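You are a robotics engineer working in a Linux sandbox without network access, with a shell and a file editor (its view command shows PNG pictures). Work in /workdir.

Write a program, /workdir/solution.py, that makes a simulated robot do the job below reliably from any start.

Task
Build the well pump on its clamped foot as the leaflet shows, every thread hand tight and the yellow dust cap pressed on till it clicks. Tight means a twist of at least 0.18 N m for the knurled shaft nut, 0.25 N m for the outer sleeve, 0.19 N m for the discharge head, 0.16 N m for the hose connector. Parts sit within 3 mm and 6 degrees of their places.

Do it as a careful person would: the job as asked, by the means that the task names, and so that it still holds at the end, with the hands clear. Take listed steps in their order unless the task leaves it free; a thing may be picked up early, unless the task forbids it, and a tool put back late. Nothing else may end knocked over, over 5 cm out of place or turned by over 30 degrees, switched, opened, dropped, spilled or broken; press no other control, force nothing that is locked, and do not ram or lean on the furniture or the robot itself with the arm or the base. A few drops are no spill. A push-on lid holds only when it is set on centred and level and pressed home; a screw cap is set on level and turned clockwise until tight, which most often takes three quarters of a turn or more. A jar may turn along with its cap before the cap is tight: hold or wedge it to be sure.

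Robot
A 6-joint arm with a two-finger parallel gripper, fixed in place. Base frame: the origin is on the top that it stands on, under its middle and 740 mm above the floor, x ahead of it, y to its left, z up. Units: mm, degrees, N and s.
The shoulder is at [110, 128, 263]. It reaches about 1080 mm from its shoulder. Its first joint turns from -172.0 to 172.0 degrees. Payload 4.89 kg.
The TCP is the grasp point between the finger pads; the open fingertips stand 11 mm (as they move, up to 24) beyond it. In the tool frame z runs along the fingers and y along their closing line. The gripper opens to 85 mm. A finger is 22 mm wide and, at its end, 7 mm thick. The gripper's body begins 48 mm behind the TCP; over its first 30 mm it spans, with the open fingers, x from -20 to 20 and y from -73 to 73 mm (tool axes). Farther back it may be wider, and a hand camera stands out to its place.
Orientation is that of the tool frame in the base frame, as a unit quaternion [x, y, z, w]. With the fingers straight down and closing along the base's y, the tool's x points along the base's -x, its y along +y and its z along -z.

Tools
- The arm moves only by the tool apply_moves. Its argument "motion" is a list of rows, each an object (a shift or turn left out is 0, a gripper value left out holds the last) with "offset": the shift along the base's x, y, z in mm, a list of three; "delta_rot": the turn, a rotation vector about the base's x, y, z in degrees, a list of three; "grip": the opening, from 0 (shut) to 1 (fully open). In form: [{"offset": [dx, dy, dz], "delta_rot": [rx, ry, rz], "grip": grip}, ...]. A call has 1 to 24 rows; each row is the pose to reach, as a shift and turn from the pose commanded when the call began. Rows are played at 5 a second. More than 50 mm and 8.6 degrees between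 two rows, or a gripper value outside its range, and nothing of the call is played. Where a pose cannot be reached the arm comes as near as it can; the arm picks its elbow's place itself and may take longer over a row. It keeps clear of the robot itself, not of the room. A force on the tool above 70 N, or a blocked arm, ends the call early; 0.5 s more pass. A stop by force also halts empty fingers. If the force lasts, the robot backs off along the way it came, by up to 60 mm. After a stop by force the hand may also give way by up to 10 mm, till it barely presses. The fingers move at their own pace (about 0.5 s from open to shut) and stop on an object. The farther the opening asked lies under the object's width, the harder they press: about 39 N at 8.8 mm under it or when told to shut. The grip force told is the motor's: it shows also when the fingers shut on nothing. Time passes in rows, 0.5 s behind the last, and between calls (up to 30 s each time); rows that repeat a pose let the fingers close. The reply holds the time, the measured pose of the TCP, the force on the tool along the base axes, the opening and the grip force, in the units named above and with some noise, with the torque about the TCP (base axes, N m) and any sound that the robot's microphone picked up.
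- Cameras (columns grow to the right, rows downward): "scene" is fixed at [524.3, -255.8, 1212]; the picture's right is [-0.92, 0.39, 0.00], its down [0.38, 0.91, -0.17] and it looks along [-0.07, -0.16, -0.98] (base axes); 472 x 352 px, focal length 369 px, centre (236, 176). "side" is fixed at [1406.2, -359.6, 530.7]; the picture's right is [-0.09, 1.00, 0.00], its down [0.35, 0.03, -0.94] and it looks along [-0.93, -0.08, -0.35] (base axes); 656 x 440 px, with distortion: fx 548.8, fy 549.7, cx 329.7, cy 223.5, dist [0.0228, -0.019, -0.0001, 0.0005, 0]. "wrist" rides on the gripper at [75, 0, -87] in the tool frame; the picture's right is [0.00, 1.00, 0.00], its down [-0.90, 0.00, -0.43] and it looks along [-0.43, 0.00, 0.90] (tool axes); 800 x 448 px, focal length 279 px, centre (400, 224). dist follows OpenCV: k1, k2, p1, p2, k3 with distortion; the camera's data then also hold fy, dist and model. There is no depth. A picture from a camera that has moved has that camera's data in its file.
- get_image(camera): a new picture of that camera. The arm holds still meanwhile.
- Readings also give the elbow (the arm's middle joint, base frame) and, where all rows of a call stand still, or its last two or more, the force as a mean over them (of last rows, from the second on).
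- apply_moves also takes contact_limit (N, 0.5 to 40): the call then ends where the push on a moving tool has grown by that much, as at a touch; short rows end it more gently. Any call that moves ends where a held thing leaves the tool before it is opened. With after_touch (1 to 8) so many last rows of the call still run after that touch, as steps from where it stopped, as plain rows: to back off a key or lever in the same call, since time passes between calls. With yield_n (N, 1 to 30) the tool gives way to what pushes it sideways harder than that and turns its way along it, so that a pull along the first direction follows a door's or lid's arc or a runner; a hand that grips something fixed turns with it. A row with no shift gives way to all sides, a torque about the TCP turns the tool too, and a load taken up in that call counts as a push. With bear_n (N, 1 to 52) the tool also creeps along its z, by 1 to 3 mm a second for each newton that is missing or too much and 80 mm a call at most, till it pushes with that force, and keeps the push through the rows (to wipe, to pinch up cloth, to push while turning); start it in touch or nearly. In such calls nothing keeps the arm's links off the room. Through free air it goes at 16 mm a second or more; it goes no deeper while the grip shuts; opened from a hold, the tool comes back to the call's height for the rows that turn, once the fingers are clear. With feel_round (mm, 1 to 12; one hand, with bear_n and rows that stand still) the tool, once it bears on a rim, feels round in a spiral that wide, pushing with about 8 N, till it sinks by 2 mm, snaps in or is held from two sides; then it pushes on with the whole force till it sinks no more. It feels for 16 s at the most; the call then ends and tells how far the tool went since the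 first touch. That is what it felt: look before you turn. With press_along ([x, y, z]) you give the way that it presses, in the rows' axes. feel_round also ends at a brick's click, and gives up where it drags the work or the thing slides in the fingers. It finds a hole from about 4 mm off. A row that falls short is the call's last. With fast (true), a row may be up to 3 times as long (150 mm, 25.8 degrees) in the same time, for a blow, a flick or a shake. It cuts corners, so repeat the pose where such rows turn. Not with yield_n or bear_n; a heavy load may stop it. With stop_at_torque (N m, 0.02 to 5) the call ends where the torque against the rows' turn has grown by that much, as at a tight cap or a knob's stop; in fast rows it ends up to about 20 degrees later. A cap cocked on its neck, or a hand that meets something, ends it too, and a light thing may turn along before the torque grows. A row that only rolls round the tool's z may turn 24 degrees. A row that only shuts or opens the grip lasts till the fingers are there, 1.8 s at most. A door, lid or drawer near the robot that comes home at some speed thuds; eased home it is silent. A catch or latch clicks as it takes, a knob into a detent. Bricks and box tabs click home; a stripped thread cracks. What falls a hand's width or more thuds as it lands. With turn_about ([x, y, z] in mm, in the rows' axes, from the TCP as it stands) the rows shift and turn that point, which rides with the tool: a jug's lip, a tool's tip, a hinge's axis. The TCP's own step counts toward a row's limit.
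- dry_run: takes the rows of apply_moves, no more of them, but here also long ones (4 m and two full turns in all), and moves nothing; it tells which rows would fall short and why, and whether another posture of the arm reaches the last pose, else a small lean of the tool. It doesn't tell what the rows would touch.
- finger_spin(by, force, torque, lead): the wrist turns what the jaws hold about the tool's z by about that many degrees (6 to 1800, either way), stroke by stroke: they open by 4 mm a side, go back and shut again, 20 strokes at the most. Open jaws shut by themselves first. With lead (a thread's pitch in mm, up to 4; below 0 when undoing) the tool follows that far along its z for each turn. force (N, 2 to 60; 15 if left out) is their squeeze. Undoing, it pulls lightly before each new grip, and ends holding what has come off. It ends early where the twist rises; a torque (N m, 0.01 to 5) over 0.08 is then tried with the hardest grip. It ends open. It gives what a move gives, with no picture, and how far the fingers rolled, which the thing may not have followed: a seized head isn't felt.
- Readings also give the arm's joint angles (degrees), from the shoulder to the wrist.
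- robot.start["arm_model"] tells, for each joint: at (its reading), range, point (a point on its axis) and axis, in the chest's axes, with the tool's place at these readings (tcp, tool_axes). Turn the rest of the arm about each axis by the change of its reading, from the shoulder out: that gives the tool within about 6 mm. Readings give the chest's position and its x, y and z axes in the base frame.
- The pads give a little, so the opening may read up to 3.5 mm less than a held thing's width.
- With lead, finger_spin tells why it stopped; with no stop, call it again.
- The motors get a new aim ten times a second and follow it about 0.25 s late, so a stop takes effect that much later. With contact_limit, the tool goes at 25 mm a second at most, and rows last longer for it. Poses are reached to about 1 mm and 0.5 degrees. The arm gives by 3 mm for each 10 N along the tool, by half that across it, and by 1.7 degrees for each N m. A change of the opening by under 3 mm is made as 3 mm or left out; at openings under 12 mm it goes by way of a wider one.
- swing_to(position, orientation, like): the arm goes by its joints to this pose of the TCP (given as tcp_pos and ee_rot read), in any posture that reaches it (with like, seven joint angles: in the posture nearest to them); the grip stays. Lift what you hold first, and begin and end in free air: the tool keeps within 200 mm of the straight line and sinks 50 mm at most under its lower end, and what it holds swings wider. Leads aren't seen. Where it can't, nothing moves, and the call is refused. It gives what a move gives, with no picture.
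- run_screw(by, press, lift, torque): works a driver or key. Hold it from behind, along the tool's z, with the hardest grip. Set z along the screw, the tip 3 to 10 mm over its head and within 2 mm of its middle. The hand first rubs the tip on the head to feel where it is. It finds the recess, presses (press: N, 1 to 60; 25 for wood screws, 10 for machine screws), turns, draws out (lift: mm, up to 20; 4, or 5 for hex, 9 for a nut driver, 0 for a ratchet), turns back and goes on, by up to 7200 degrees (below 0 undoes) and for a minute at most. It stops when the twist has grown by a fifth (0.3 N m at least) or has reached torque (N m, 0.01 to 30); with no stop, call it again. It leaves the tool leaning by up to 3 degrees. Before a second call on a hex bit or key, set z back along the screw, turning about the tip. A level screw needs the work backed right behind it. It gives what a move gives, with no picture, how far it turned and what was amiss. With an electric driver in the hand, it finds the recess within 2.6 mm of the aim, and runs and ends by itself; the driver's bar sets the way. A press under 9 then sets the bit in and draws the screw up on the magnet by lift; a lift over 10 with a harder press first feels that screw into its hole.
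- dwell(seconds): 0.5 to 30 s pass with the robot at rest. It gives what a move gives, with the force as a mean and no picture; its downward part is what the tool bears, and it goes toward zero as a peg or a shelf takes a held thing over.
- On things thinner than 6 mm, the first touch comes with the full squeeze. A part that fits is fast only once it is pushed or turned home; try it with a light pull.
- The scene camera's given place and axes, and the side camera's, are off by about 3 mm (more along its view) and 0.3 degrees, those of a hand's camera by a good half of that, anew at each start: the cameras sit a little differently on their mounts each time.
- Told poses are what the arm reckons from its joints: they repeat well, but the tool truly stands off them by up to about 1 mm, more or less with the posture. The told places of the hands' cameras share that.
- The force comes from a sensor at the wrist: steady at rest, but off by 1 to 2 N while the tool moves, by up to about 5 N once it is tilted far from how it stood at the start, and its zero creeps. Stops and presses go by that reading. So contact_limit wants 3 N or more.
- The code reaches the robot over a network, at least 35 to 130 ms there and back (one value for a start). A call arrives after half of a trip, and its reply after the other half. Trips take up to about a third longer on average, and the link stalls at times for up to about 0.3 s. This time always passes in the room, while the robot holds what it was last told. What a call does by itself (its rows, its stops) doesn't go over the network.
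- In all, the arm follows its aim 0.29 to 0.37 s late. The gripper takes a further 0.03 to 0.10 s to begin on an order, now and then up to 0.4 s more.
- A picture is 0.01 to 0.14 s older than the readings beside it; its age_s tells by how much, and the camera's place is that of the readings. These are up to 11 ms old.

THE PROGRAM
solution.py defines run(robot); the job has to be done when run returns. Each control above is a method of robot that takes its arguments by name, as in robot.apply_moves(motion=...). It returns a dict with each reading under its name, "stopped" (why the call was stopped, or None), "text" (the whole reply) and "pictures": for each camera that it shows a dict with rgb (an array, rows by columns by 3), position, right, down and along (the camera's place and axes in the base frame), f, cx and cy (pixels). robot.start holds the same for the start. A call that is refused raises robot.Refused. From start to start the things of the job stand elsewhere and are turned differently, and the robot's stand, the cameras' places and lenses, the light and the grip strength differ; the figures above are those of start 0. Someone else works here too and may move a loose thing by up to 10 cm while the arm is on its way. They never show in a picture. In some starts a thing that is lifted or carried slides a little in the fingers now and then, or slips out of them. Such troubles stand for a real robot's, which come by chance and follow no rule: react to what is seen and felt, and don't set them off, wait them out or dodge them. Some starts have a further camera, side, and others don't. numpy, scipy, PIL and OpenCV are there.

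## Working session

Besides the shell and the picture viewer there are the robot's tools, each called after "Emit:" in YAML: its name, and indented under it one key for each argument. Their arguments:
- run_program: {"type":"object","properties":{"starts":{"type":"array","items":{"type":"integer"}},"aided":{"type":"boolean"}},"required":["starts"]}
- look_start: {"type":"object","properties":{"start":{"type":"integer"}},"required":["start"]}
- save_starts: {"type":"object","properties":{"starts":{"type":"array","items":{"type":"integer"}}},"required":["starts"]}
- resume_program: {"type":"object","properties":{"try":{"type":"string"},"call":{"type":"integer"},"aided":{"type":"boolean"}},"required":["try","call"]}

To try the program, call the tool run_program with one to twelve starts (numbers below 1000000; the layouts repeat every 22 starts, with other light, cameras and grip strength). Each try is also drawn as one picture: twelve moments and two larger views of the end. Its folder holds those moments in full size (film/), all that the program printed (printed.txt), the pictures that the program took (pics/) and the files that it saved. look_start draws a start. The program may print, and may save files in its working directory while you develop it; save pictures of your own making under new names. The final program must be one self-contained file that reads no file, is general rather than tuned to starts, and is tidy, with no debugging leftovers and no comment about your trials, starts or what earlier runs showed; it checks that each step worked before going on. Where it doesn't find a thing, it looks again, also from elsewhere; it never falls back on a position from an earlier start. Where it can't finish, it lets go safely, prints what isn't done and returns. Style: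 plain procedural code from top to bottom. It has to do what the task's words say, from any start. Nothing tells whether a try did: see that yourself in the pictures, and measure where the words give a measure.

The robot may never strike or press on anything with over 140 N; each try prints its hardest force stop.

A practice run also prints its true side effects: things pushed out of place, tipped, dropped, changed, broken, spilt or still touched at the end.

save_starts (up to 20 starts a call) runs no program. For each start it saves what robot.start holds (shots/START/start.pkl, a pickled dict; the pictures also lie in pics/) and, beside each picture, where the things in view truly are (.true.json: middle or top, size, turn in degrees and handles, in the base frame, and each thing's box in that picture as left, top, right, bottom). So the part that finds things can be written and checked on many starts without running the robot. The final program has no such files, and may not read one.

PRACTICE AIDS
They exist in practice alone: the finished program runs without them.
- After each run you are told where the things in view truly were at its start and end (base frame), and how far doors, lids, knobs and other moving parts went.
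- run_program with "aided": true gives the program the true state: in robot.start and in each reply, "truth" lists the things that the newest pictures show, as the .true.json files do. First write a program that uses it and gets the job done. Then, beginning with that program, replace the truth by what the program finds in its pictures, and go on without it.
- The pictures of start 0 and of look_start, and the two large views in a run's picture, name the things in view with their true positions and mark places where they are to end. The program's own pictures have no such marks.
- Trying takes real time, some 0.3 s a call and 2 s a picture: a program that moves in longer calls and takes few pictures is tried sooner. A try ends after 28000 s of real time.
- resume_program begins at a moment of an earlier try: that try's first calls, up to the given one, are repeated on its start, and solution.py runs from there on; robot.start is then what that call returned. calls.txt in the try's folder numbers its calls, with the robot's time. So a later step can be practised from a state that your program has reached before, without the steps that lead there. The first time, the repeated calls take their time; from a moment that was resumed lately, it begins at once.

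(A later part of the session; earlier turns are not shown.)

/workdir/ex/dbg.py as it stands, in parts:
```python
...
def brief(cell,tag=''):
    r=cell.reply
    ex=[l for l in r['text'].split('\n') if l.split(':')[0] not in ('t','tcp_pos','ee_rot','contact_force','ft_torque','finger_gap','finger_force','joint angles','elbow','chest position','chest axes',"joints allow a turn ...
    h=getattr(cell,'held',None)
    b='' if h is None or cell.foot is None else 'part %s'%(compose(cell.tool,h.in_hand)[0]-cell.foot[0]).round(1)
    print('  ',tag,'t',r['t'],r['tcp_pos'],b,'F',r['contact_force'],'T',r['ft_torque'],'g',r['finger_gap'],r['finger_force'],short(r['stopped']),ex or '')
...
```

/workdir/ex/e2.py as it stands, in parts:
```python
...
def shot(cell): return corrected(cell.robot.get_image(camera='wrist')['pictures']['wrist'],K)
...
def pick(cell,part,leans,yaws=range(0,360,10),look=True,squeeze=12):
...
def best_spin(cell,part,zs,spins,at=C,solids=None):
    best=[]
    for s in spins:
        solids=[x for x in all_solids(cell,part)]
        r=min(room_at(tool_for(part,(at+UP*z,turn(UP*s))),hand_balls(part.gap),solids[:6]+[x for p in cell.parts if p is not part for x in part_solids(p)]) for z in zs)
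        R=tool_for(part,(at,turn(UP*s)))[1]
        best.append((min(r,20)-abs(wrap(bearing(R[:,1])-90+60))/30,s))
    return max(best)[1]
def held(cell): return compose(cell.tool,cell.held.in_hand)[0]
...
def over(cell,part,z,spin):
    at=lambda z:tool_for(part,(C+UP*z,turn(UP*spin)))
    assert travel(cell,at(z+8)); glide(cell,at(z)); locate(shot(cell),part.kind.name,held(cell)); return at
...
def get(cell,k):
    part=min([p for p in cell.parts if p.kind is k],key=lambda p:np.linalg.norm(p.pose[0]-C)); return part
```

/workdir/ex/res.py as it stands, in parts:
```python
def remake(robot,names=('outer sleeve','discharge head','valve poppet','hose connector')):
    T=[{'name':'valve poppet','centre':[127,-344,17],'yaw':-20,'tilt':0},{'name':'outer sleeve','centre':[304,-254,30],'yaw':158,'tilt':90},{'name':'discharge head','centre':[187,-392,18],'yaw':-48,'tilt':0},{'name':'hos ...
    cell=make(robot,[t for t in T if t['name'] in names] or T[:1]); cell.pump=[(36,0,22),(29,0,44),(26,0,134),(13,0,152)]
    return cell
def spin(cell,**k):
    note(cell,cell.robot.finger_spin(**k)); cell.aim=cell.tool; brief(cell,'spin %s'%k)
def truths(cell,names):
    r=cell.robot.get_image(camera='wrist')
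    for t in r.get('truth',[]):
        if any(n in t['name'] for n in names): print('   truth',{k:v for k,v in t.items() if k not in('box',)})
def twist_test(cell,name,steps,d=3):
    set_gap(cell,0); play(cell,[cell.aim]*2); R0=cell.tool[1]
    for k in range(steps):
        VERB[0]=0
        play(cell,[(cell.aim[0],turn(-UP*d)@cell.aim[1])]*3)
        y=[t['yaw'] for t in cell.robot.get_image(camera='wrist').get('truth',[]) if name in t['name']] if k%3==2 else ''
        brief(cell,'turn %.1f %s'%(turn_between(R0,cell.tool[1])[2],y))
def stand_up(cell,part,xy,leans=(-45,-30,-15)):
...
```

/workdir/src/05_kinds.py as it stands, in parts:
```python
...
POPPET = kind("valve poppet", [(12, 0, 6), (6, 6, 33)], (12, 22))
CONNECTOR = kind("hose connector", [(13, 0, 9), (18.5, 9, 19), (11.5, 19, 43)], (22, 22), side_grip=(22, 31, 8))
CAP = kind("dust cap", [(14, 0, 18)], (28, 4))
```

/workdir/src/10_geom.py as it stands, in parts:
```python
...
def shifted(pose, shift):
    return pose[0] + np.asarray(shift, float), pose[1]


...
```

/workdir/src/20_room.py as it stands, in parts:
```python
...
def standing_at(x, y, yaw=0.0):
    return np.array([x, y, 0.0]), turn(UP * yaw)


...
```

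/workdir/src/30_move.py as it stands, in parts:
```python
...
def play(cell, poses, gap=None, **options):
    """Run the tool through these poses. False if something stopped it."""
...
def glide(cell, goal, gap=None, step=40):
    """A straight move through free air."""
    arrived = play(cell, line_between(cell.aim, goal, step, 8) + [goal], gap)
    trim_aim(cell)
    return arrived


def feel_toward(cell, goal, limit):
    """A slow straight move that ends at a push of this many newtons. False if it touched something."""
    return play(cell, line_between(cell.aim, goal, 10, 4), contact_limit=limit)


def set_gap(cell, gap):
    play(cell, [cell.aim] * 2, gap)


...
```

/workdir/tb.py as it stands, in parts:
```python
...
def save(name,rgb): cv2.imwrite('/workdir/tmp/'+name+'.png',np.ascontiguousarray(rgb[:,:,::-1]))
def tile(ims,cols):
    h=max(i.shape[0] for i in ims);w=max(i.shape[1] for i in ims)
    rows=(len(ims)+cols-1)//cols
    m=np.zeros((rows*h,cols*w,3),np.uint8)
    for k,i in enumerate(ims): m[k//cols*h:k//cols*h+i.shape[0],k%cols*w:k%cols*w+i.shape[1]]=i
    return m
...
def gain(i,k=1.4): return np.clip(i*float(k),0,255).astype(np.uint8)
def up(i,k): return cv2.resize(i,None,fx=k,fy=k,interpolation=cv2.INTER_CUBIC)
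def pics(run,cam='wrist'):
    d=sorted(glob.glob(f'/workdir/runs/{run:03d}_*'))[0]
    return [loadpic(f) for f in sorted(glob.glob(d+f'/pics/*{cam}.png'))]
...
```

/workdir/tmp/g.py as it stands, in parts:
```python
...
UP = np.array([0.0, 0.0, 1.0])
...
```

```bash
cd /workdir && cut -c1-260 runs/016_start3/printed.txt | head -60
```

```text
   truth {'name': 'discharge head', 'centre': [290.0, -431.0, 181.0], 'size': [58.0, 58.0, 35.0], 'yaw': 1.0, 'tilt': 0, 'foot_top_z': [163.0, 198.0]}
   spin {'by': 360, 'lead': 1.5, 'torque': 0.35, 'force': 15} t 849.8 [289.8, -431.6, 204.4]  F [0.2, 1.7, 0.2] T [-0.26, 0.02, -0.04] g 64.5 0.1  ['mean force: [0.17, 1.46, 0.09]', 'fingers rolled: 360.0', 'strokes: 4']
   truth {'name': 'discharge head', 'centre': [290.0, -431.0, 179.0], 'size': [58.0, 58.0, 35.0], 'yaw': 1.0, 'tilt': 0, 'foot_top_z': [162.0, 197.0]}
   spin {'by': 360, 'lead': 1.5, 'torque': 0.35, 'force': 15} t 880.2 [290.1, -431.6, 203.0]  F [0.3, 1.4, 0.4] T [-0.2, 0.05, -0.03] g 64.5 0.1  ['mean force: [0.27, 1.4, 0.46]', 'fingers rolled: 360.0', 'strokes: 4']
   truth {'name': 'discharge head', 'centre': [290.0, -431.0, 178.0], 'size': [58.0, 58.0, 35.0], 'yaw': 2.0, 'tilt': 0, 'foot_top_z': [160.0, 195.0]}
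   spin {'by': 360, 'lead': 1.5, 'torque': 0.35, 'force': 15} t 918.8 [290.2, -431.5, 201.4]  F [-0.2, 1.3, 0.0] T [-0.19, -0.03, -0.01] g 64.5 0.1 the twist at the wrist rose to the torque asked for ['mean force: [-0.05, 1.14, -0.19]', 'fingers rolled: 350.0'
   truth {'name': 'discharge head', 'centre': [290.0, -431.0, 176.0], 'size': [58.0, 58.0, 35.0], 'yaw': 1.0, 'tilt': 0, 'foot_top_z': [159.0, 194.0]}
   turn -2.6  t 923.1 [290.3, -431.6, 201.5]  F [-0.1, 0.9, -0.2] T [-0.28, 0.07, 0.73] g 42.8 41.1  ['mean force: [-0.2, 0.62, -0.09]']
   turn -7.1  t 924.3 [290.3, -431.8, 201.4]  F [0.0, 0.8, 0.1] T [-0.22, -0.04, 0.52] g 42.8 42.1  ['mean force: [-0.26, 0.81, 0.13]']
   turn -11.5 [0.0] t 925.6 [290.4, -431.9, 201.4]  F [-0.2, 0.7, 0.1] T [-0.19, 0.09, 0.33] g 42.8 42.4  ['mean force: [-0.04, 0.91, 0.0]']
   turn -15.1  t 927.0 [290.3, -431.8, 201.4]  F [1.6, -0.8, 0.1] T [-0.2, 0.02, 0.37] g 42.4 41.0  ['mean force: [1.28, -0.64, 0.01]']
   turn -18.8  t 928.2 [290.2, -431.7, 201.4]  F [-0.7, 0.9, 0.8] T [-0.17, -0.06, 0.71] g 42.8 41.5  ['mean force: [-0.31, 0.64, 0.63]']
   turn -23.2 [0.0] t 929.5 [290.2, -431.8, 201.4]  F [-0.4, 0.5, 0.2] T [-0.2, 0.04, 0.48] g 42.8 41.7  ['mean force: [-0.17, 0.43, 0.14]']
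   turn -27.7  t 930.9 [290.2, -432.4, 201.7]  F [0.8, -1.1, 0.2] T [-0.22, 0.08, 0.2] g 42.8 41.3  ['mean force: [0.39, -0.9, 0.02]']
   turn -30.7  t 932.1 [289.9, -431.7, 201.7]  F [-0.3, 1.2, 0.3] T [-0.1, 0.08, 0.6] g 42.4 41.7  ['mean force: [-0.59, 1.01, 0.44]']
   turn -34.7 [0.0] t 933.4 [289.8, -431.9, 201.6]  F [-0.4, 0.8, -0.3] T [-0.24, 0.01, 0.67] g 42.8 42.3  ['mean force: [-0.59, 0.97, -0.18]']
PICK valve poppet [ 127. -344.    0.] 260 0 17.64
loc valve poppet [1.4  1.45] [5.04] 42
   {'contact_limit': 6} t 942.7 [128.6, -342.6, 45.4]  F [0.3, 1.1, 0.2] T [-0.16, 0.01, -0.01] g 26.5 0.2  
loc valve poppet [-0.03 -0.  ] [4.64] 30
   gripped t 944.9 [128.6, -342.6, 45.5] part [-161.7   87.9   -0. ] F [0.5, 0.8, 0.3] T [-0.12, 0.04, 0.0] g 11.5 42.0  ['mean force: [0.45, 1.16, 0.26]']
   lifted t 947.7 [127.0, -343.9, 90.4] part [-163.3   86.6   44.9] F [0.4, 1.2, -0.7] T [-0.17, 0.04, -0.03] g 11.5 41.5  ['mean force: [0.32, 0.98, -0.43]']
loc valve poppet [0.27 1.11] [4.45] 47
   {'contact_limit': 5} t 953.8 [290.5, -430.8, 237.1] part [  0.5  -0.5 191.6] F [-0.7, 1.0, 1.5] T [-0.15, -0.09, -0.02] g 11.5 41.7 TOUCH 
   truth {'name': 'valve poppet', 'centre': [291.0, -432.0, 208.0], 'size': [24.0, 24.0, 33.0], 'yaw': 15.0, 'tilt': 1, 'foot_top_z': [192.0, 225.0]}
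(array([ 0.14, -0.12, 45.5 ]), array([[-0.18,  0.98, -0.  ],
       [ 0.98,  0.18, -0.  ],
       [-0.  , -0.  , -1.  ]]))
```

```bash
cd /workdir && tail -3 runs/016_start3/calls.txt; cat ex/res.py - <<'E' | ./mk
def run(robot):
    cell=remake(robot,('hose connector',)); cell.parts[-1].pose=standing_at(414,-271)
    cell.pump=[(36,0,22),(30,0,175),(23,0,195)]
    cell.held=SimpleNamespace(kind=POPPET,in_hand=(np.array([ 0.14, -0.12, 45.5 ]),cell.tool[1].T))
    goal=shifted(cell.aim,-UP*26)
    for lim in (8,12):
        feel_toward(cell,goal,lim); truths(cell,['poppet'])
        if held(cell)[2]<185: break
    set_gap(cell,26); cell.held=None; truths(cell,['poppet']); glide(cell,shifted(cell.aim,UP*45)); shot(cell)
    cell.pump.append((6,0,210))
    part=get(cell,CONNECTOR); stand_up(cell,part,(520,-480),[-30])
    pick(cell,part,[0]); play(cell,[cell.aim]*3); brief(cell,'lifted')
    at=over(cell,part,212,best_spin(cell,part,(185,212),range(0,360,15)))
    feel_toward(cell,at(180),8); shot(cell); truths(cell,['connector'])
    set_gap(cell,36); truths(cell,['connector'])
    print(part.in_hand)
E
```

```text
397 953.8 s apply_moves
398 953.8 s get_image
399 953.9 s get_image
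```

Emit:
resume_program:
  try: "016_start3"
  call: 397
  aided: true

```text
start 3: the program ran to its end; ended at 1010 s after 51 calls; force stops 0; side effects: none; picture: runs/017_start3/film.png
truly, at the start (base frame, mm): strainer ring middle [556.0, -651.0, 11.0], turned 57.0 degrees; stage impeller middle [479.0, -524.0, 5.0], turned 86.0 degrees; diffuser bowl middle [534.0, -447.0, 10.0], turned -149.0 degrees; stage impeller middle [658.0, -642.0, 5.0], turned 24.0 degrees; diffuser bowl middle [279.0, -564.0, 10.0], turned 179.0 degrees; stage impeller middle [393.0, -484.0, 5.0], turned 24.0 degrees; diffuser bowl middle [632.0, -518.0, 10.0], turned -176.0 degrees; stage impeller middle [495.0, -774.0, 5.0], turned -70.0 degrees; diffuser bowl middle [656.0, -800.0, 10.0], turned -162.0 degrees; bearing spider middle [440.0, -361.0, 6.0], turned -71.0 degrees; shaft bush middle [585.0, -569.0, 9.0], turned -117.0 degrees; valve poppet middle [127.0, -344.0, 17.0], turned -20.0 degrees; knurled shaft nut middle [352.0, -394.0, 5.0], turned 55.0 degrees; outer sleeve middle [304.0, -254.0, 30.0], turned 158.0 degrees; discharge head middle [187.0, -392.0, 18.0], turned -48.0 degrees; hose connector middle [216.0, -314.0, 16.0], turned -44.0 degrees
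truly, at the end (base frame, mm): strainer ring middle [291.0, -432.0, 33.0], turned 90.0 degrees; outer sleeve middle [290.0, -431.0, 106.0], turned 114.0 degrees; discharge head middle [290.0, -431.0, 176.0], turned 0.0 degrees; hose connector middle [290.0, -431.0, 213.0], turned 33.0 degrees; dust cap middle [414.0, -272.0, 9.0], turned -60.0 degrees; leaflet middle [272.0, -831.0, 133.0], turned 132.0 degrees
.0], 'size': [24.0, 24.0, 33.0], 'yaw': 15.0, 'tilt': 0, 'foot_top_z': [174.0, 207.0]}
PICK -134.0 -30 19.25
   above t 964.7 [204.4, -326.3, 74.8]  F [-0.6, 1.1, -0.4] T [-0.12, -0.06, -0.08] g 36.3 0.0  
   {'contact_limit': 6} t 967.4 [204.0, -326.8, 30.1]  F [-0.8, 1.4, 0.1] T [-0.18, -0.05, -0.09] g 36.3 0.1  
   gripped t 969.8 [203.6, -326.8, 30.7]  F [-1.9, 1.5, 2.4] T [-0.2, -0.05, -0.08] g 20.8 41.6  ['mean force: [-1.94, 1.43, 2.31]']
   lifted t 972.6 [204.2, -326.7, 74.8] part [-58.4 132.   60.1] F [-0.9, 1.5, -1.3] T [-0.19, -0.06, -0.11] g 20.8 42.0  ['mean force: [-0.71, 1.46, -1.44]']
   truth {'name': 'hose connector', 'centre': [217.0, -313.0, 60.0], 'size': [37.0, 32.0, 43.0], 'yaw': -44.0, 'tilt': 90, 'foot_top_z': [44.0, 76.0]}
   upright t 982.1 [512.8, -467.3, 51.4] part [230.1 -49.7  12.1] F [-0.8, 1.3, 1.0] T [0.06, 0.0, 0.12] g 20.8 41.2  
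   truth {'name': 'hose connector', 'centre': [520.0, -480.0, 33.0], 'size': [37.0, 32.0, 43.0], 'yaw': 30.0, 'tilt': 0, 'foot_top_z': [11.0, 54.0]}
   {'contact_limit': 5} t 983.7 [512.8, -467.4, 40.7] part [230.2 -49.9   1.5] F [-0.8, 0.9, 2.1] T [-0.02, -0.07, 0.13] g 20.8 41.9 TOUCH 
set [ 520.26 -480.36    1.47]
   truth {'name': 'hose connector', 'centre': [520.0, -481.0, 22.0], 'size': [37.0, 32.0, 43.0], 'yaw': 30.0, 'tilt': 0, 'foot_top_z': [0.0, 43.0]}
PICK hose connector [ 520.26 -480.36    0.  ] 300 0 19.95
loc hose connector [-0.26  1.43] [7.61] 56
   {'contact_limit': 6} t 996.6 [520.6, -479.1, 45.7]  F [0.0, 1.4, 0.7] T [-0.22, 0.0, 0.0] g 35.9 0.1  
loc hose connector [0.01 0.84] [7.48] 41
   gripped t 998.8 [520.5, -479.1, 45.8] part [230.  -47.6  -0. ] F [-1.0, 1.5, 0.9] T [-0.25, -0.04, -0.01] g 20.8 41.2  ['mean force: [-1.06, 1.18, 0.78]']
   lifted t 1001.6 [520.6, -480.8, 90.8] part [230.2 -49.3  45. ] F [0.2, 1.2, -1.6] T [-0.19, 0.03, -0.03] g 20.8 41.4  ['mean force: [0.11, 1.06, -1.43]']
loc hose connector [0.08 0.06] [7.53] 46
   {'contact_limit': 8} t 1008.0 [289.9, -430.9, 237.1] part [ -0.5   0.4 191.3] F [-0.2, 1.3, 0.8] T [-0.12, 0.0, -0.02] g 20.8 42.2 TOUCH 
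   truth {'name': 'hose connector', 'centre': [290.0, -431.0, 213.0], 'size': [37.0, 32.0, 43.0], 'yaw': 33.0, 'tilt': 0, 'foot_top_z': [191.0, 234.0]}
   truth {'name': 'hose connector', 'centre': [290.0, -431.0, 213.0], 'size': [37.0, 32.0, 43.0], 'yaw': 33.0, 'tilt': 0, 'foot_top_z': [191.0, 234.0]}
(array([ 1.21,  0.03, 45.8 ]), array([[-1.,  0., -0.],
       [ 0.,  1.,  0.],
       [ 0.,  0., -1.]]))
```

```bash
cd /workdir && cut -c1-260 runs/017_start3/printed.txt | head -60;  python3 -c "
from tb import *
P=pics(17); print(len(P))
save('a',tile([up(gain(p['rgb'][150:400,270:530]),1.5) for p in P[2:]],4))
"
```

```text
   {'contact_limit': 8} t 954.8 [290.3, -430.6, 236.6] part [  0.3  -0.3 191.1] F [-0.6, 1.5, 1.5] T [-0.16, -0.05, -0.02] g 11.5 41.3 TOUCH 
   truth {'name': 'valve poppet', 'centre': [291.0, -432.0, 208.0], 'size': [24.0, 24.0, 33.0], 'yaw': 15.0, 'tilt': 1, 'foot_top_z': [191.0, 225.0]}
   {'contact_limit': 12} t 956.8 [290.0, -430.8, 218.8] part [ -0.4  -0.7 173.3] F [0.1, 0.8, 0.9] T [-0.1, 0.11, -0.01] g 11.5 41.8 TOUCH 
   truth {'name': 'valve poppet', 'centre': [290.0, -432.0, 190.0], 'size': [24.0, 24.0, 33.0], 'yaw': 15.0, 'tilt': 0, 'foot_top_z': [174.0, 207.0]}
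   truth {'name': 'valve poppet', 'centre': [291.0, -432.0, 190.0], 'size': [24.0, 24.0, 33.0], 'yaw': 15.0, 'tilt': 0, 'foot_top_z': [174.0, 207.0]}
PICK -134.0 -30 19.25
   above t 964.7 [204.4, -326.3, 74.8]  F [-0.6, 1.1, -0.4] T [-0.12, -0.06, -0.08] g 36.3 0.0  
   {'contact_limit': 6} t 967.4 [204.0, -326.8, 30.1]  F [-0.8, 1.4, 0.1] T [-0.18, -0.05, -0.09] g 36.3 0.1  
   gripped t 969.8 [203.6, -326.8, 30.7]  F [-1.9, 1.5, 2.4] T [-0.2, -0.05, -0.08] g 20.8 41.6  ['mean force: [-1.94, 1.43, 2.31]']
   lifted t 972.6 [204.2, -326.7, 74.8] part [-58.4 132.   60.1] F [-0.9, 1.5, -1.3] T [-0.19, -0.06, -0.11] g 20.8 42.0  ['mean force: [-0.71, 1.46, -1.44]']
   truth {'name': 'hose connector', 'centre': [217.0, -313.0, 60.0], 'size': [37.0, 32.0, 43.0], 'yaw': -44.0, 'tilt': 90, 'foot_top_z': [44.0, 76.0]}
   upright t 982.1 [512.8, -467.3, 51.4] part [230.1 -49.7  12.1] F [-0.8, 1.3, 1.0] T [0.06, 0.0, 0.12] g 20.8 41.2  
   truth {'name': 'hose connector', 'centre': [520.0, -480.0, 33.0], 'size': [37.0, 32.0, 43.0], 'yaw': 30.0, 'tilt': 0, 'foot_top_z': [11.0, 54.0]}
   {'contact_limit': 5} t 983.7 [512.8, -467.4, 40.7] part [230.2 -49.9   1.5] F [-0.8, 0.9, 2.1] T [-0.02, -0.07, 0.13] g 20.8 41.9 TOUCH 
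set [ 520.26 -480.36    1.47]
   truth {'name': 'hose connector', 'centre': [520.0, -481.0, 22.0], 'size': [37.0, 32.0, 43.0], 'yaw': 30.0, 'tilt': 0, 'foot_top_z': [0.0, 43.0]}
PICK hose connector [ 520.26 -480.36    0.  ] 300 0 19.95
loc hose connector [-0.26  1.43] [7.61] 56
   {'contact_limit': 6} t 996.6 [520.6, -479.1, 45.7]  F [0.0, 1.4, 0.7] T [-0.22, 0.0, 0.0] g 35.9 0.1  
loc hose connector [0.01 0.84] [7.48] 41
   gripped t 998.8 [520.5, -479.1, 45.8] part [230.  -47.6  -0. ] F [-1.0, 1.5, 0.9] T [-0.25, -0.04, -0.01] g 20.8 41.2  ['mean force: [-1.06, 1.18, 0.78]']
   lifted t 1001.6 [520.6, -480.8, 90.8] part [230.2 -49.3  45. ] F [0.2, 1.2, -1.6] T [-0.19, 0.03, -0.03] g 20.8 41.4  ['mean force: [0.11, 1.06, -1.43]']
loc hose connector [0.08 0.06] [7.53] 46
   {'contact_limit': 8} t 1008.0 [289.9, -430.9, 237.1] part [ -0.5   0.4 191.3] F [-0.2, 1.3, 0.8] T [-0.12, 0.0, -0.02] g 20.8 42.2 TOUCH 
   truth {'name': 'hose connector', 'centre': [290.0, -431.0, 213.0], 'size': [37.0, 32.0, 43.0], 'yaw': 33.0, 'tilt': 0, 'foot_top_z': [191.0, 234.0]}
   truth {'name': 'hose connector', 'centre': [290.0, -431.0, 213.0], 'size': [37.0, 32.0, 43.0], 'yaw': 33.0, 'tilt': 0, 'foot_top_z': [191.0, 234.0]}
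(array([ 1.21,  0.03, 45.8 ]), array([[-1.,  0., -0.],
       [ 0.,  1.,  0.],
       [ 0.,  0., -1.]]))
20
```

View /workdir/tmp/a.png

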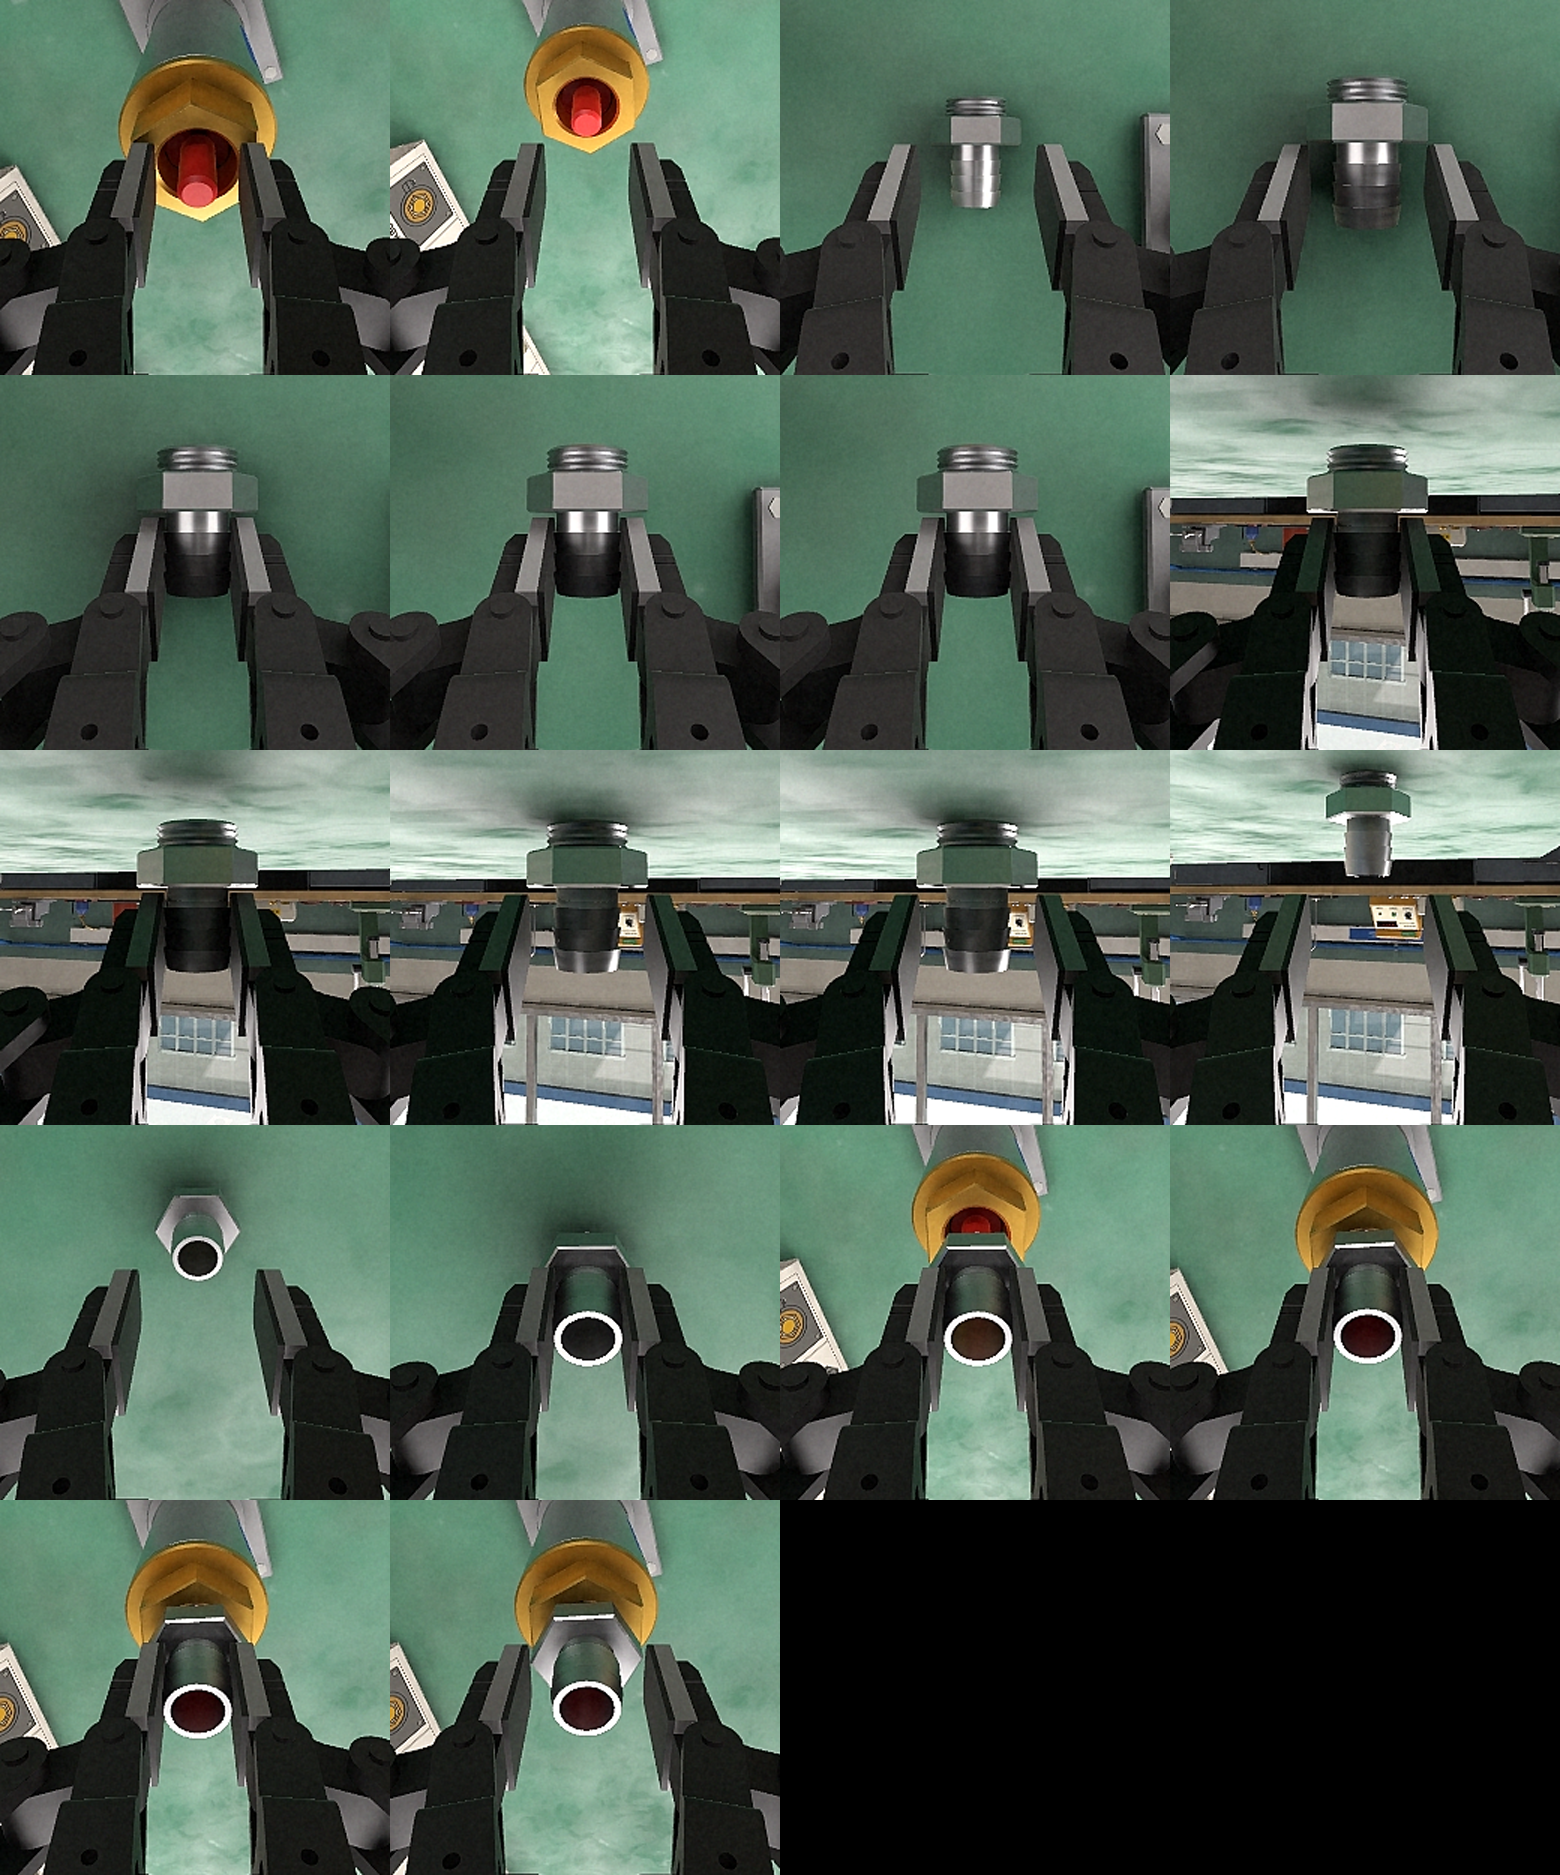

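```bash
cd /workdir && ls runs && tail -5 runs/017_start3/calls.txt
```

```text
003_start4
004_start3
005_start3
006_start3
007_start3
008_start3
009_start3
010_start3
011_start3
012_start3
013_start3
014_start3
015_start3
016_start3
017_start3
444 1008.0 s apply_moves
445 1008.1 s get_image
446 1008.2 s get_image
447 1009.4 s apply_moves
448 1009.5 s get_image
```

```bash
cd /workdir && cat ex/res.py - <<'E' | ./mk
def run(robot):
    cell=remake(robot,('hose connector',)); cell.parts=cell.parts[1:]; cell.parts[-1].pose=standing_at(414,-271)
    cell.pump=[(36,0,22),(30,0,175),(23,0,195),(18,0,208),(11,0,232)]
    set_gap(cell,50); glide(cell,shifted(cell.aim,-UP*12))
    for k in range(8):
        spin(cell,by=360,lead=1.5,torque=0.3,force=15)
        truths(cell,['connector'])
        if cell.reply['stopped']: break
    twist_test(cell,'connector',9,4)
    set_gap(cell,50); glide(cell,shifted(cell.aim,UP*55)); shot(cell)
    part=get(cell,CAP); pick(cell,part,[0]); play(cell,[cell.aim]*3); brief(cell,'lifted')
    at=over(cell,part,234,best_spin(cell,part,(210,234),range(0,360,15)))
    feel_toward(cell,at(205),5); shot(cell); truths(cell,['cap'])
    for k in range(7):
        play(cell,[shifted(cell.aim,-UP*2.5)]*3); brief(cell,'push'); truths(cell,['cap'])
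    set_gap(cell,42); glide(cell,shifted(cell.aim,UP*45)); shot(cell); truths(cell,['cap'])
    print(part.in_hand)
E
```

```text
(no output)
```

Emit:
resume_program:
  try: "017_start3"
  call: 447
  aided: true

```text
start 3: the program ran to its end; ended at 1156 s after 59 calls; force stops 0; side effects: none; picture: runs/018_start3/film.png
truly, at the start (base frame, mm): strainer ring middle [556.0, -651.0, 11.0], turned 57.0 degrees; stage impeller middle [479.0, -524.0, 5.0], turned 86.0 degrees; diffuser bowl middle [534.0, -447.0, 10.0], turned -149.0 degrees; stage impeller middle [658.0, -642.0, 5.0], turned 24.0 degrees; diffuser bowl middle [279.0, -564.0, 10.0], turned 179.0 degrees; stage impeller middle [393.0, -484.0, 5.0], turned 24.0 degrees; diffuser bowl middle [632.0, -518.0, 10.0], turned -176.0 degrees; stage impeller middle [495.0, -774.0, 5.0], turned -70.0 degrees; diffuser bowl middle [656.0, -800.0, 10.0], turned -162.0 degrees; bearing spider middle [440.0, -361.0, 6.0], turned -71.0 degrees; shaft bush middle [585.0, -569.0, 9.0], turned -117.0 degrees; valve poppet middle [127.0, -344.0, 17.0], turned -20.0 degrees; knurled shaft nut middle [352.0, -394.0, 5.0], turned 55.0 degrees; outer sleeve middle [304.0, -254.0, 30.0], turned 158.0 degrees; discharge head middle [187.0, -392.0, 18.0], turned -48.0 degrees; hose connector middle [216.0, -314.0, 16.0], turned -44.0 degrees
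truly, at the end (base frame, mm): strainer ring middle [291.0, -432.0, 33.0], turned 90.0 degrees; valve poppet middle [291.0, -432.0, 190.0], turned 14.0 degrees; outer sleeve middle [290.0, -431.0, 106.0], turned 113.0 degrees; discharge head middle [290.0, -431.0, 176.0], turned 0.0 degrees; hose connector middle [290.0, -431.0, 208.0], turned 32.0 degrees; dust cap middle [291.0, -434.0, 232.0], turned -77.0 degrees; leaflet middle [272.0, -831.0, 133.0], turned 132.0 degrees
4.0, 237.0], 'size': [27.0, 27.0, 17.0], 'yaw': -75.0, 'tilt': 2, 'foot_top_z': [228.0, 246.0]}
   push t 1144.2 [290.5, -431.9, 255.8] part [  0.1  -0.2 228.4] F [-0.5, 1.7, 5.3] T [-0.12, -0.01, -0.03] g 26.9 39.8  ['mean force: [-0.1, 1.85, 4.94]']
   truth {'name': 'dust cap', 'centre': [291.0, -434.0, 237.0], 'size': [27.0, 27.0, 17.0], 'yaw': -75.0, 'tilt': 2, 'foot_top_z': [228.0, 246.0]}
   push t 1145.5 [290.5, -432.2, 255.8] part [  0.1  -0.4 228.4] F [-0.7, 3.1, 10.7] T [-0.07, 0.05, -0.03] g 26.9 39.6  ['mean force: [-0.59, 3.08, 10.59]']
   truth {'name': 'dust cap', 'centre': [291.0, -434.0, 237.0], 'size': [27.0, 27.0, 17.0], 'yaw': -75.0, 'tilt': 2, 'foot_top_z': [228.0, 246.0]}
   push t 1146.8 [290.8, -432.7, 254.5] part [  0.4  -1.  227.1] F [-1.4, 0.9, 13.1] T [-0.1, 0.16, -0.02] g 26.9 39.4  ['mean force: [-1.74, 0.93, 13.53]']
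   truth {'name': 'dust cap', 'centre': [292.0, -435.0, 236.0], 'size': [27.0, 27.0, 17.0], 'yaw': -76.0, 'tilt': 8, 'foot_top_z': [225.0, 246.0]}
   push t 1148.2 [290.7, -432.4, 252.5] part [  0.2  -0.8 225.1] F [-1.3, 2.3, 15.3] T [-0.08, 0.06, 0.0] g 26.9 39.7  ['mean force: [-0.8, 1.57, 15.12]']
   truth {'name': 'dust cap', 'centre': [292.0, -435.0, 234.0], 'size': [27.0, 27.0, 17.0], 'yaw': -76.0, 'tilt': 14, 'foot_top_z': [222.0, 246.0]}
   push t 1149.5 [290.7, -432.4, 252.2] part [  0.1  -0.8 224.8] F [-2.8, 4.6, 18.8] T [-0.07, 0.16, 0.0] g 26.9 40.4  ['mean force: [-2.82, 4.38, 19.06]']
   truth {'name': 'dust cap', 'centre': [292.0, -435.0, 234.0], 'size': [27.0, 27.0, 17.0], 'yaw': -76.0, 'tilt': 16, 'foot_top_z': [221.0, 246.0]}
   push t 1150.9 [290.7, -432.4, 250.8] part [  0.2  -0.8 223.4] F [-2.0, 3.1, 22.1] T [-0.01, -0.08, -0.02] g 26.9 40.5  ['mean force: [-2.24, 3.16, 22.84]']
   truth {'name': 'dust cap', 'centre': [292.0, -435.0, 233.0], 'size': [27.0, 27.0, 17.0], 'yaw': -77.0, 'tilt': 21, 'foot_top_z': [219.0, 247.0]}
   push t 1152.2 [290.3, -431.9, 249.2] part [ -0.2  -0.3 221.8] F [-2.4, 8.6, 26.5] T [-0.05, -0.03, -0.02] g 26.9 40.4  ['mean force: [-2.51, 8.47, 26.52]']
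   truth {'name': 'dust cap', 'centre': [291.0, -434.0, 232.0], 'size': [27.0, 27.0, 17.0], 'yaw': -77.0, 'tilt': 22, 'foot_top_z': [218.0, 246.0]}
   truth {'name': 'dust cap', 'centre': [291.0, -434.0, 232.0], 'size': [27.0, 27.0, 17.0], 'yaw': -77.0, 'tilt': 22, 'foot_top_z': [219.0, 246.0]}
(array([ 1.27,  0.14, 27.4 ]), array([[-0.64,  0.76, -0.  ],
       [ 0.76,  0.64,  0.  ],
       [ 0.  , -0.  , -1.  ]]))
```

```bash
cd /workdir && cut -c1-260 runs/018_start3/printed.txt | head -70;  python3 -c "
from tb import *
P=pics(18); print(len(P))
save('a',tile([up(gain(p['rgb'][150:400,270:530]),1.5) for p in P[-16:]],4))
"
```

```text
   spin {'by': 360, 'lead': 1.5, 'torque': 0.3, 'force': 15} t 1041.0 [290.3, -431.7, 222.9]  F [0.3, 1.0, 0.2] T [-0.15, 0.02, -0.02] g 54.8 0.1  ['mean force: [0.17, 0.76, 0.31]', 'fingers rolled: 360.0', 'strokes: 4']
   truth {'name': 'hose connector', 'centre': [290.0, -431.0, 211.0], 'size': [37.0, 32.0, 43.0], 'yaw': 33.0, 'tilt': 0, 'foot_top_z': [190.0, 233.0]}
   spin {'by': 360, 'lead': 1.5, 'torque': 0.3, 'force': 15} t 1071.0 [289.9, -431.0, 221.3]  F [0.0, 1.1, 0.4] T [-0.16, -0.01, -0.02] g 54.8 0.1  ['mean force: [0.22, 1.11, 0.35]', 'fingers rolled: 360.0', 'strokes: 4']
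   truth {'name': 'hose connector', 'centre': [290.0, -431.0, 209.0], 'size': [37.0, 32.0, 43.0], 'yaw': 33.0, 'tilt': 0, 'foot_top_z': [188.0, 231.0]}
   spin {'by': 360, 'lead': 1.5, 'torque': 0.3, 'force': 15} t 1108.0 [290.4, -431.5, 219.9]  F [0.3, 1.1, 0.1] T [-0.15, 0.03, -0.04] g 54.8 0.1 the twist at the wrist rose to the torque asked for ['mean force: [0.09, 1.11, 0.43]', 'fingers rolled: 350.0', 's
   truth {'name': 'hose connector', 'centre': [290.0, -431.0, 208.0], 'size': [37.0, 32.0, 43.0], 'yaw': 34.0, 'tilt': 0, 'foot_top_z': [186.0, 229.0]}
   turn -3.3  t 1111.7 [290.4, -431.6, 220.1]  F [-0.4, 0.6, 0.3] T [-0.17, -0.04, 0.24] g 36.8 41.6  ['mean force: [-0.11, 1.04, 0.29]']
   turn -7.6  t 1112.9 [290.4, -431.7, 220.1]  F [0.5, 0.8, 0.3] T [-0.15, 0.07, 0.15] g 35.9 42.0  ['mean force: [0.17, 0.61, 0.44]']
   turn -11.8 [33.0] t 1114.2 [290.4, -431.8, 220.1]  F [-0.2, 1.1, 0.9] T [-0.21, -0.01, 0.0] g 35.7 41.6  ['mean force: [-0.2, 1.04, 0.82]']
   turn -16.0  t 1115.5 [290.4, -431.8, 220.2]  F [-0.1, 1.2, 0.3] T [-0.19, -0.01, -0.1] g 34.9 42.2  ['mean force: [-0.16, 1.18, 0.44]']
   turn -20.2  t 1116.8 [290.3, -431.9, 220.2]  F [0.0, 1.0, 1.3] T [-0.16, 0.0, -0.19] g 33.6 42.0  ['mean force: [0.09, 1.03, 1.12]']
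   turn -23.6 [35.0] t 1118.1 [290.3, -431.9, 220.4]  F [-0.6, 0.7, 0.5] T [-0.13, -0.06, 0.14] g 31.9 41.6  ['mean force: [-0.45, 0.75, 0.67]']
   turn -26.8  t 1119.4 [290.2, -431.9, 220.3]  F [-0.3, 0.7, 0.2] T [-0.11, 0.06, 0.6] g 31.9 42.3  ['mean force: [-0.43, 0.69, 0.25]']
   turn -30.0  t 1120.7 [290.2, -431.9, 220.3]  F [-1.0, 0.4, 0.1] T [-0.1, 0.01, 1.1] g 32.8 41.6  ['mean force: [-0.75, 0.31, 0.15]']
   turn -34.0 [32.0] t 1122.0 [290.2, -431.9, 220.2]  F [-1.0, 1.2, 0.5] T [-0.18, 0.02, 1.03] g 34.0 41.9  ['mean force: [-0.98, 0.92, 0.54]']
PICK dust cap [ 414. -271.    0.] 310 0 19.88
loc dust cap [-1.63  1.61] [13.19] 68
   {'contact_limit': 6} t 1132.1 [412.5, -269.7, 27.4]  F [0.3, 1.2, 1.1] T [-0.18, 0.02, -0.01] g 42.0 0.1  
loc dust cap [-0.53  0.73] [13.03] 56
   gripped t 1134.3 [412.5, -269.7, 27.4] part [121.8 161.8   0. ] F [0.4, 1.1, 0.9] T [-0.15, 0.03, -0.01] g 26.9 39.9  ['mean force: [0.35, 1.16, 0.92]']
   lifted t 1137.1 [413.4, -270.9, 72.4] part [122.7 160.6  45. ] F [-0.5, 1.1, 0.3] T [-0.16, -0.08, -0.04] g 26.9 40.4  ['mean force: [-0.33, 1.0, 0.28]']
loc dust cap [-0.26 -0.01] [13.] 53
   {'contact_limit': 5} t 1142.7 [290.5, -431.7, 255.9] part [  0.1   0.1 228.5] F [0.1, 1.3, 0.9] T [-0.17, -0.01, -0.01] g 26.9 39.8 TOUCH 
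   truth {'name': 'dust cap', 'centre': [291.0, -434.0, 237.0], 'size': [27.0, 27.0, 17.0], 'yaw': -75.0, 'tilt': 2, 'foot_top_z': [228.0, 246.0]}
   push t 1144.2 [290.5, -431.9, 255.8] part [  0.1  -0.2 228.4] F [-0.5, 1.7, 5.3] T [-0.12, -0.01, -0.03] g 26.9 39.8  ['mean force: [-0.1, 1.85, 4.94]']
   truth {'name': 'dust cap', 'centre': [291.0, -434.0, 237.0], 'size': [27.0, 27.0, 17.0], 'yaw': -75.0, 'tilt': 2, 'foot_top_z': [228.0, 246.0]}
   push t 1145.5 [290.5, -432.2, 255.8] part [  0.1  -0.4 228.4] F [-0.7, 3.1, 10.7] T [-0.07, 0.05, -0.03] g 26.9 39.6  ['mean force: [-0.59, 3.08, 10.59]']
   truth {'name': 'dust cap', 'centre': [291.0, -434.0, 237.0], 'size': [27.0, 27.0, 17.0], 'yaw': -75.0, 'tilt': 2, 'foot_top_z': [228.0, 246.0]}
   push t 1146.8 [290.8, -432.7, 254.5] part [  0.4  -1.  227.1] F [-1.4, 0.9, 13.1] T [-0.1, 0.16, -0.02] g 26.9 39.4  ['mean force: [-1.74, 0.93, 13.53]']
   truth {'name': 'dust cap', 'centre': [292.0, -435.0, 236.0], 'size': [27.0, 27.0, 17.0], 'yaw': -76.0, 'tilt': 8, 'foot_top_z': [225.0, 246.0]}
   push t 1148.2 [290.7, -432.4, 252.5] part [  0.2  -0.8 225.1] F [-1.3, 2.3, 15.3] T [-0.08, 0.06, 0.0] g 26.9 39.7  ['mean force: [-0.8, 1.57, 15.12]']
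   truth {'name': 'dust cap', 'centre': [292.0, -435.0, 234.0], 'size': [27.0, 27.0, 17.0], 'yaw': -76.0, 'tilt': 14, 'foot_top_z': [222.0, 246.0]}
   push t 1149.5 [290.7, -432.4, 252.2] part [  0.1  -0.8 224.8] F [-2.8, 4.6, 18.8] T [-0.07, 0.16, 0.0] g 26.9 40.4  ['mean force: [-2.82, 4.38, 19.06]']
   truth {'name': 'dust cap', 'centre': [292.0, -435.0, 234.0], 'size': [27.0, 27.0, 17.0], 'yaw': -76.0, 'tilt': 16, 'foot_top_z': [221.0, 246.0]}
   push t 1150.9 [290.7, -432.4, 250.8] part [  0.2  -0.8 223.4] F [-2.0, 3.1, 22.1] T [-0.01, -0.08, -0.02] g 26.9 40.5  ['mean force: [-2.24, 3.16, 22.84]']
   truth {'name': 'dust cap', 'centre': [292.0, -435.0, 233.0], 'size': [27.0, 27.0, 17.0], 'yaw': -77.0, 'tilt': 21, 'foot_top_z': [219.0, 247.0]}
   push t 1152.2 [290.3, -431.9, 249.2] part [ -0.2  -0.3 221.8] F [-2.4, 8.6, 26.5] T [-0.05, -0.03, -0.02] g 26.9 40.4  ['mean force: [-2.51, 8.47, 26.52]']
   truth {'name': 'dust cap', 'centre': [291.0, -434.0, 232.0], 'size': [27.0, 27.0, 17.0], 'yaw': -77.0, 'tilt': 22, 'foot_top_z': [218.0, 246.0]}
   truth {'name': 'dust cap', 'centre': [291.0, -434.0, 232.0], 'size': [27.0, 27.0, 17.0], 'yaw': -77.0, 'tilt': 22, 'foot_top_z': [219.0, 246.0]}
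(array([ 1.27,  0.14, 27.4 ]), array([[-0.64,  0.76, -0.  ],
       [ 0.76,  0.64,  0.  ],
       [ 0.  , -0.  , -1.  ]]))
21
```

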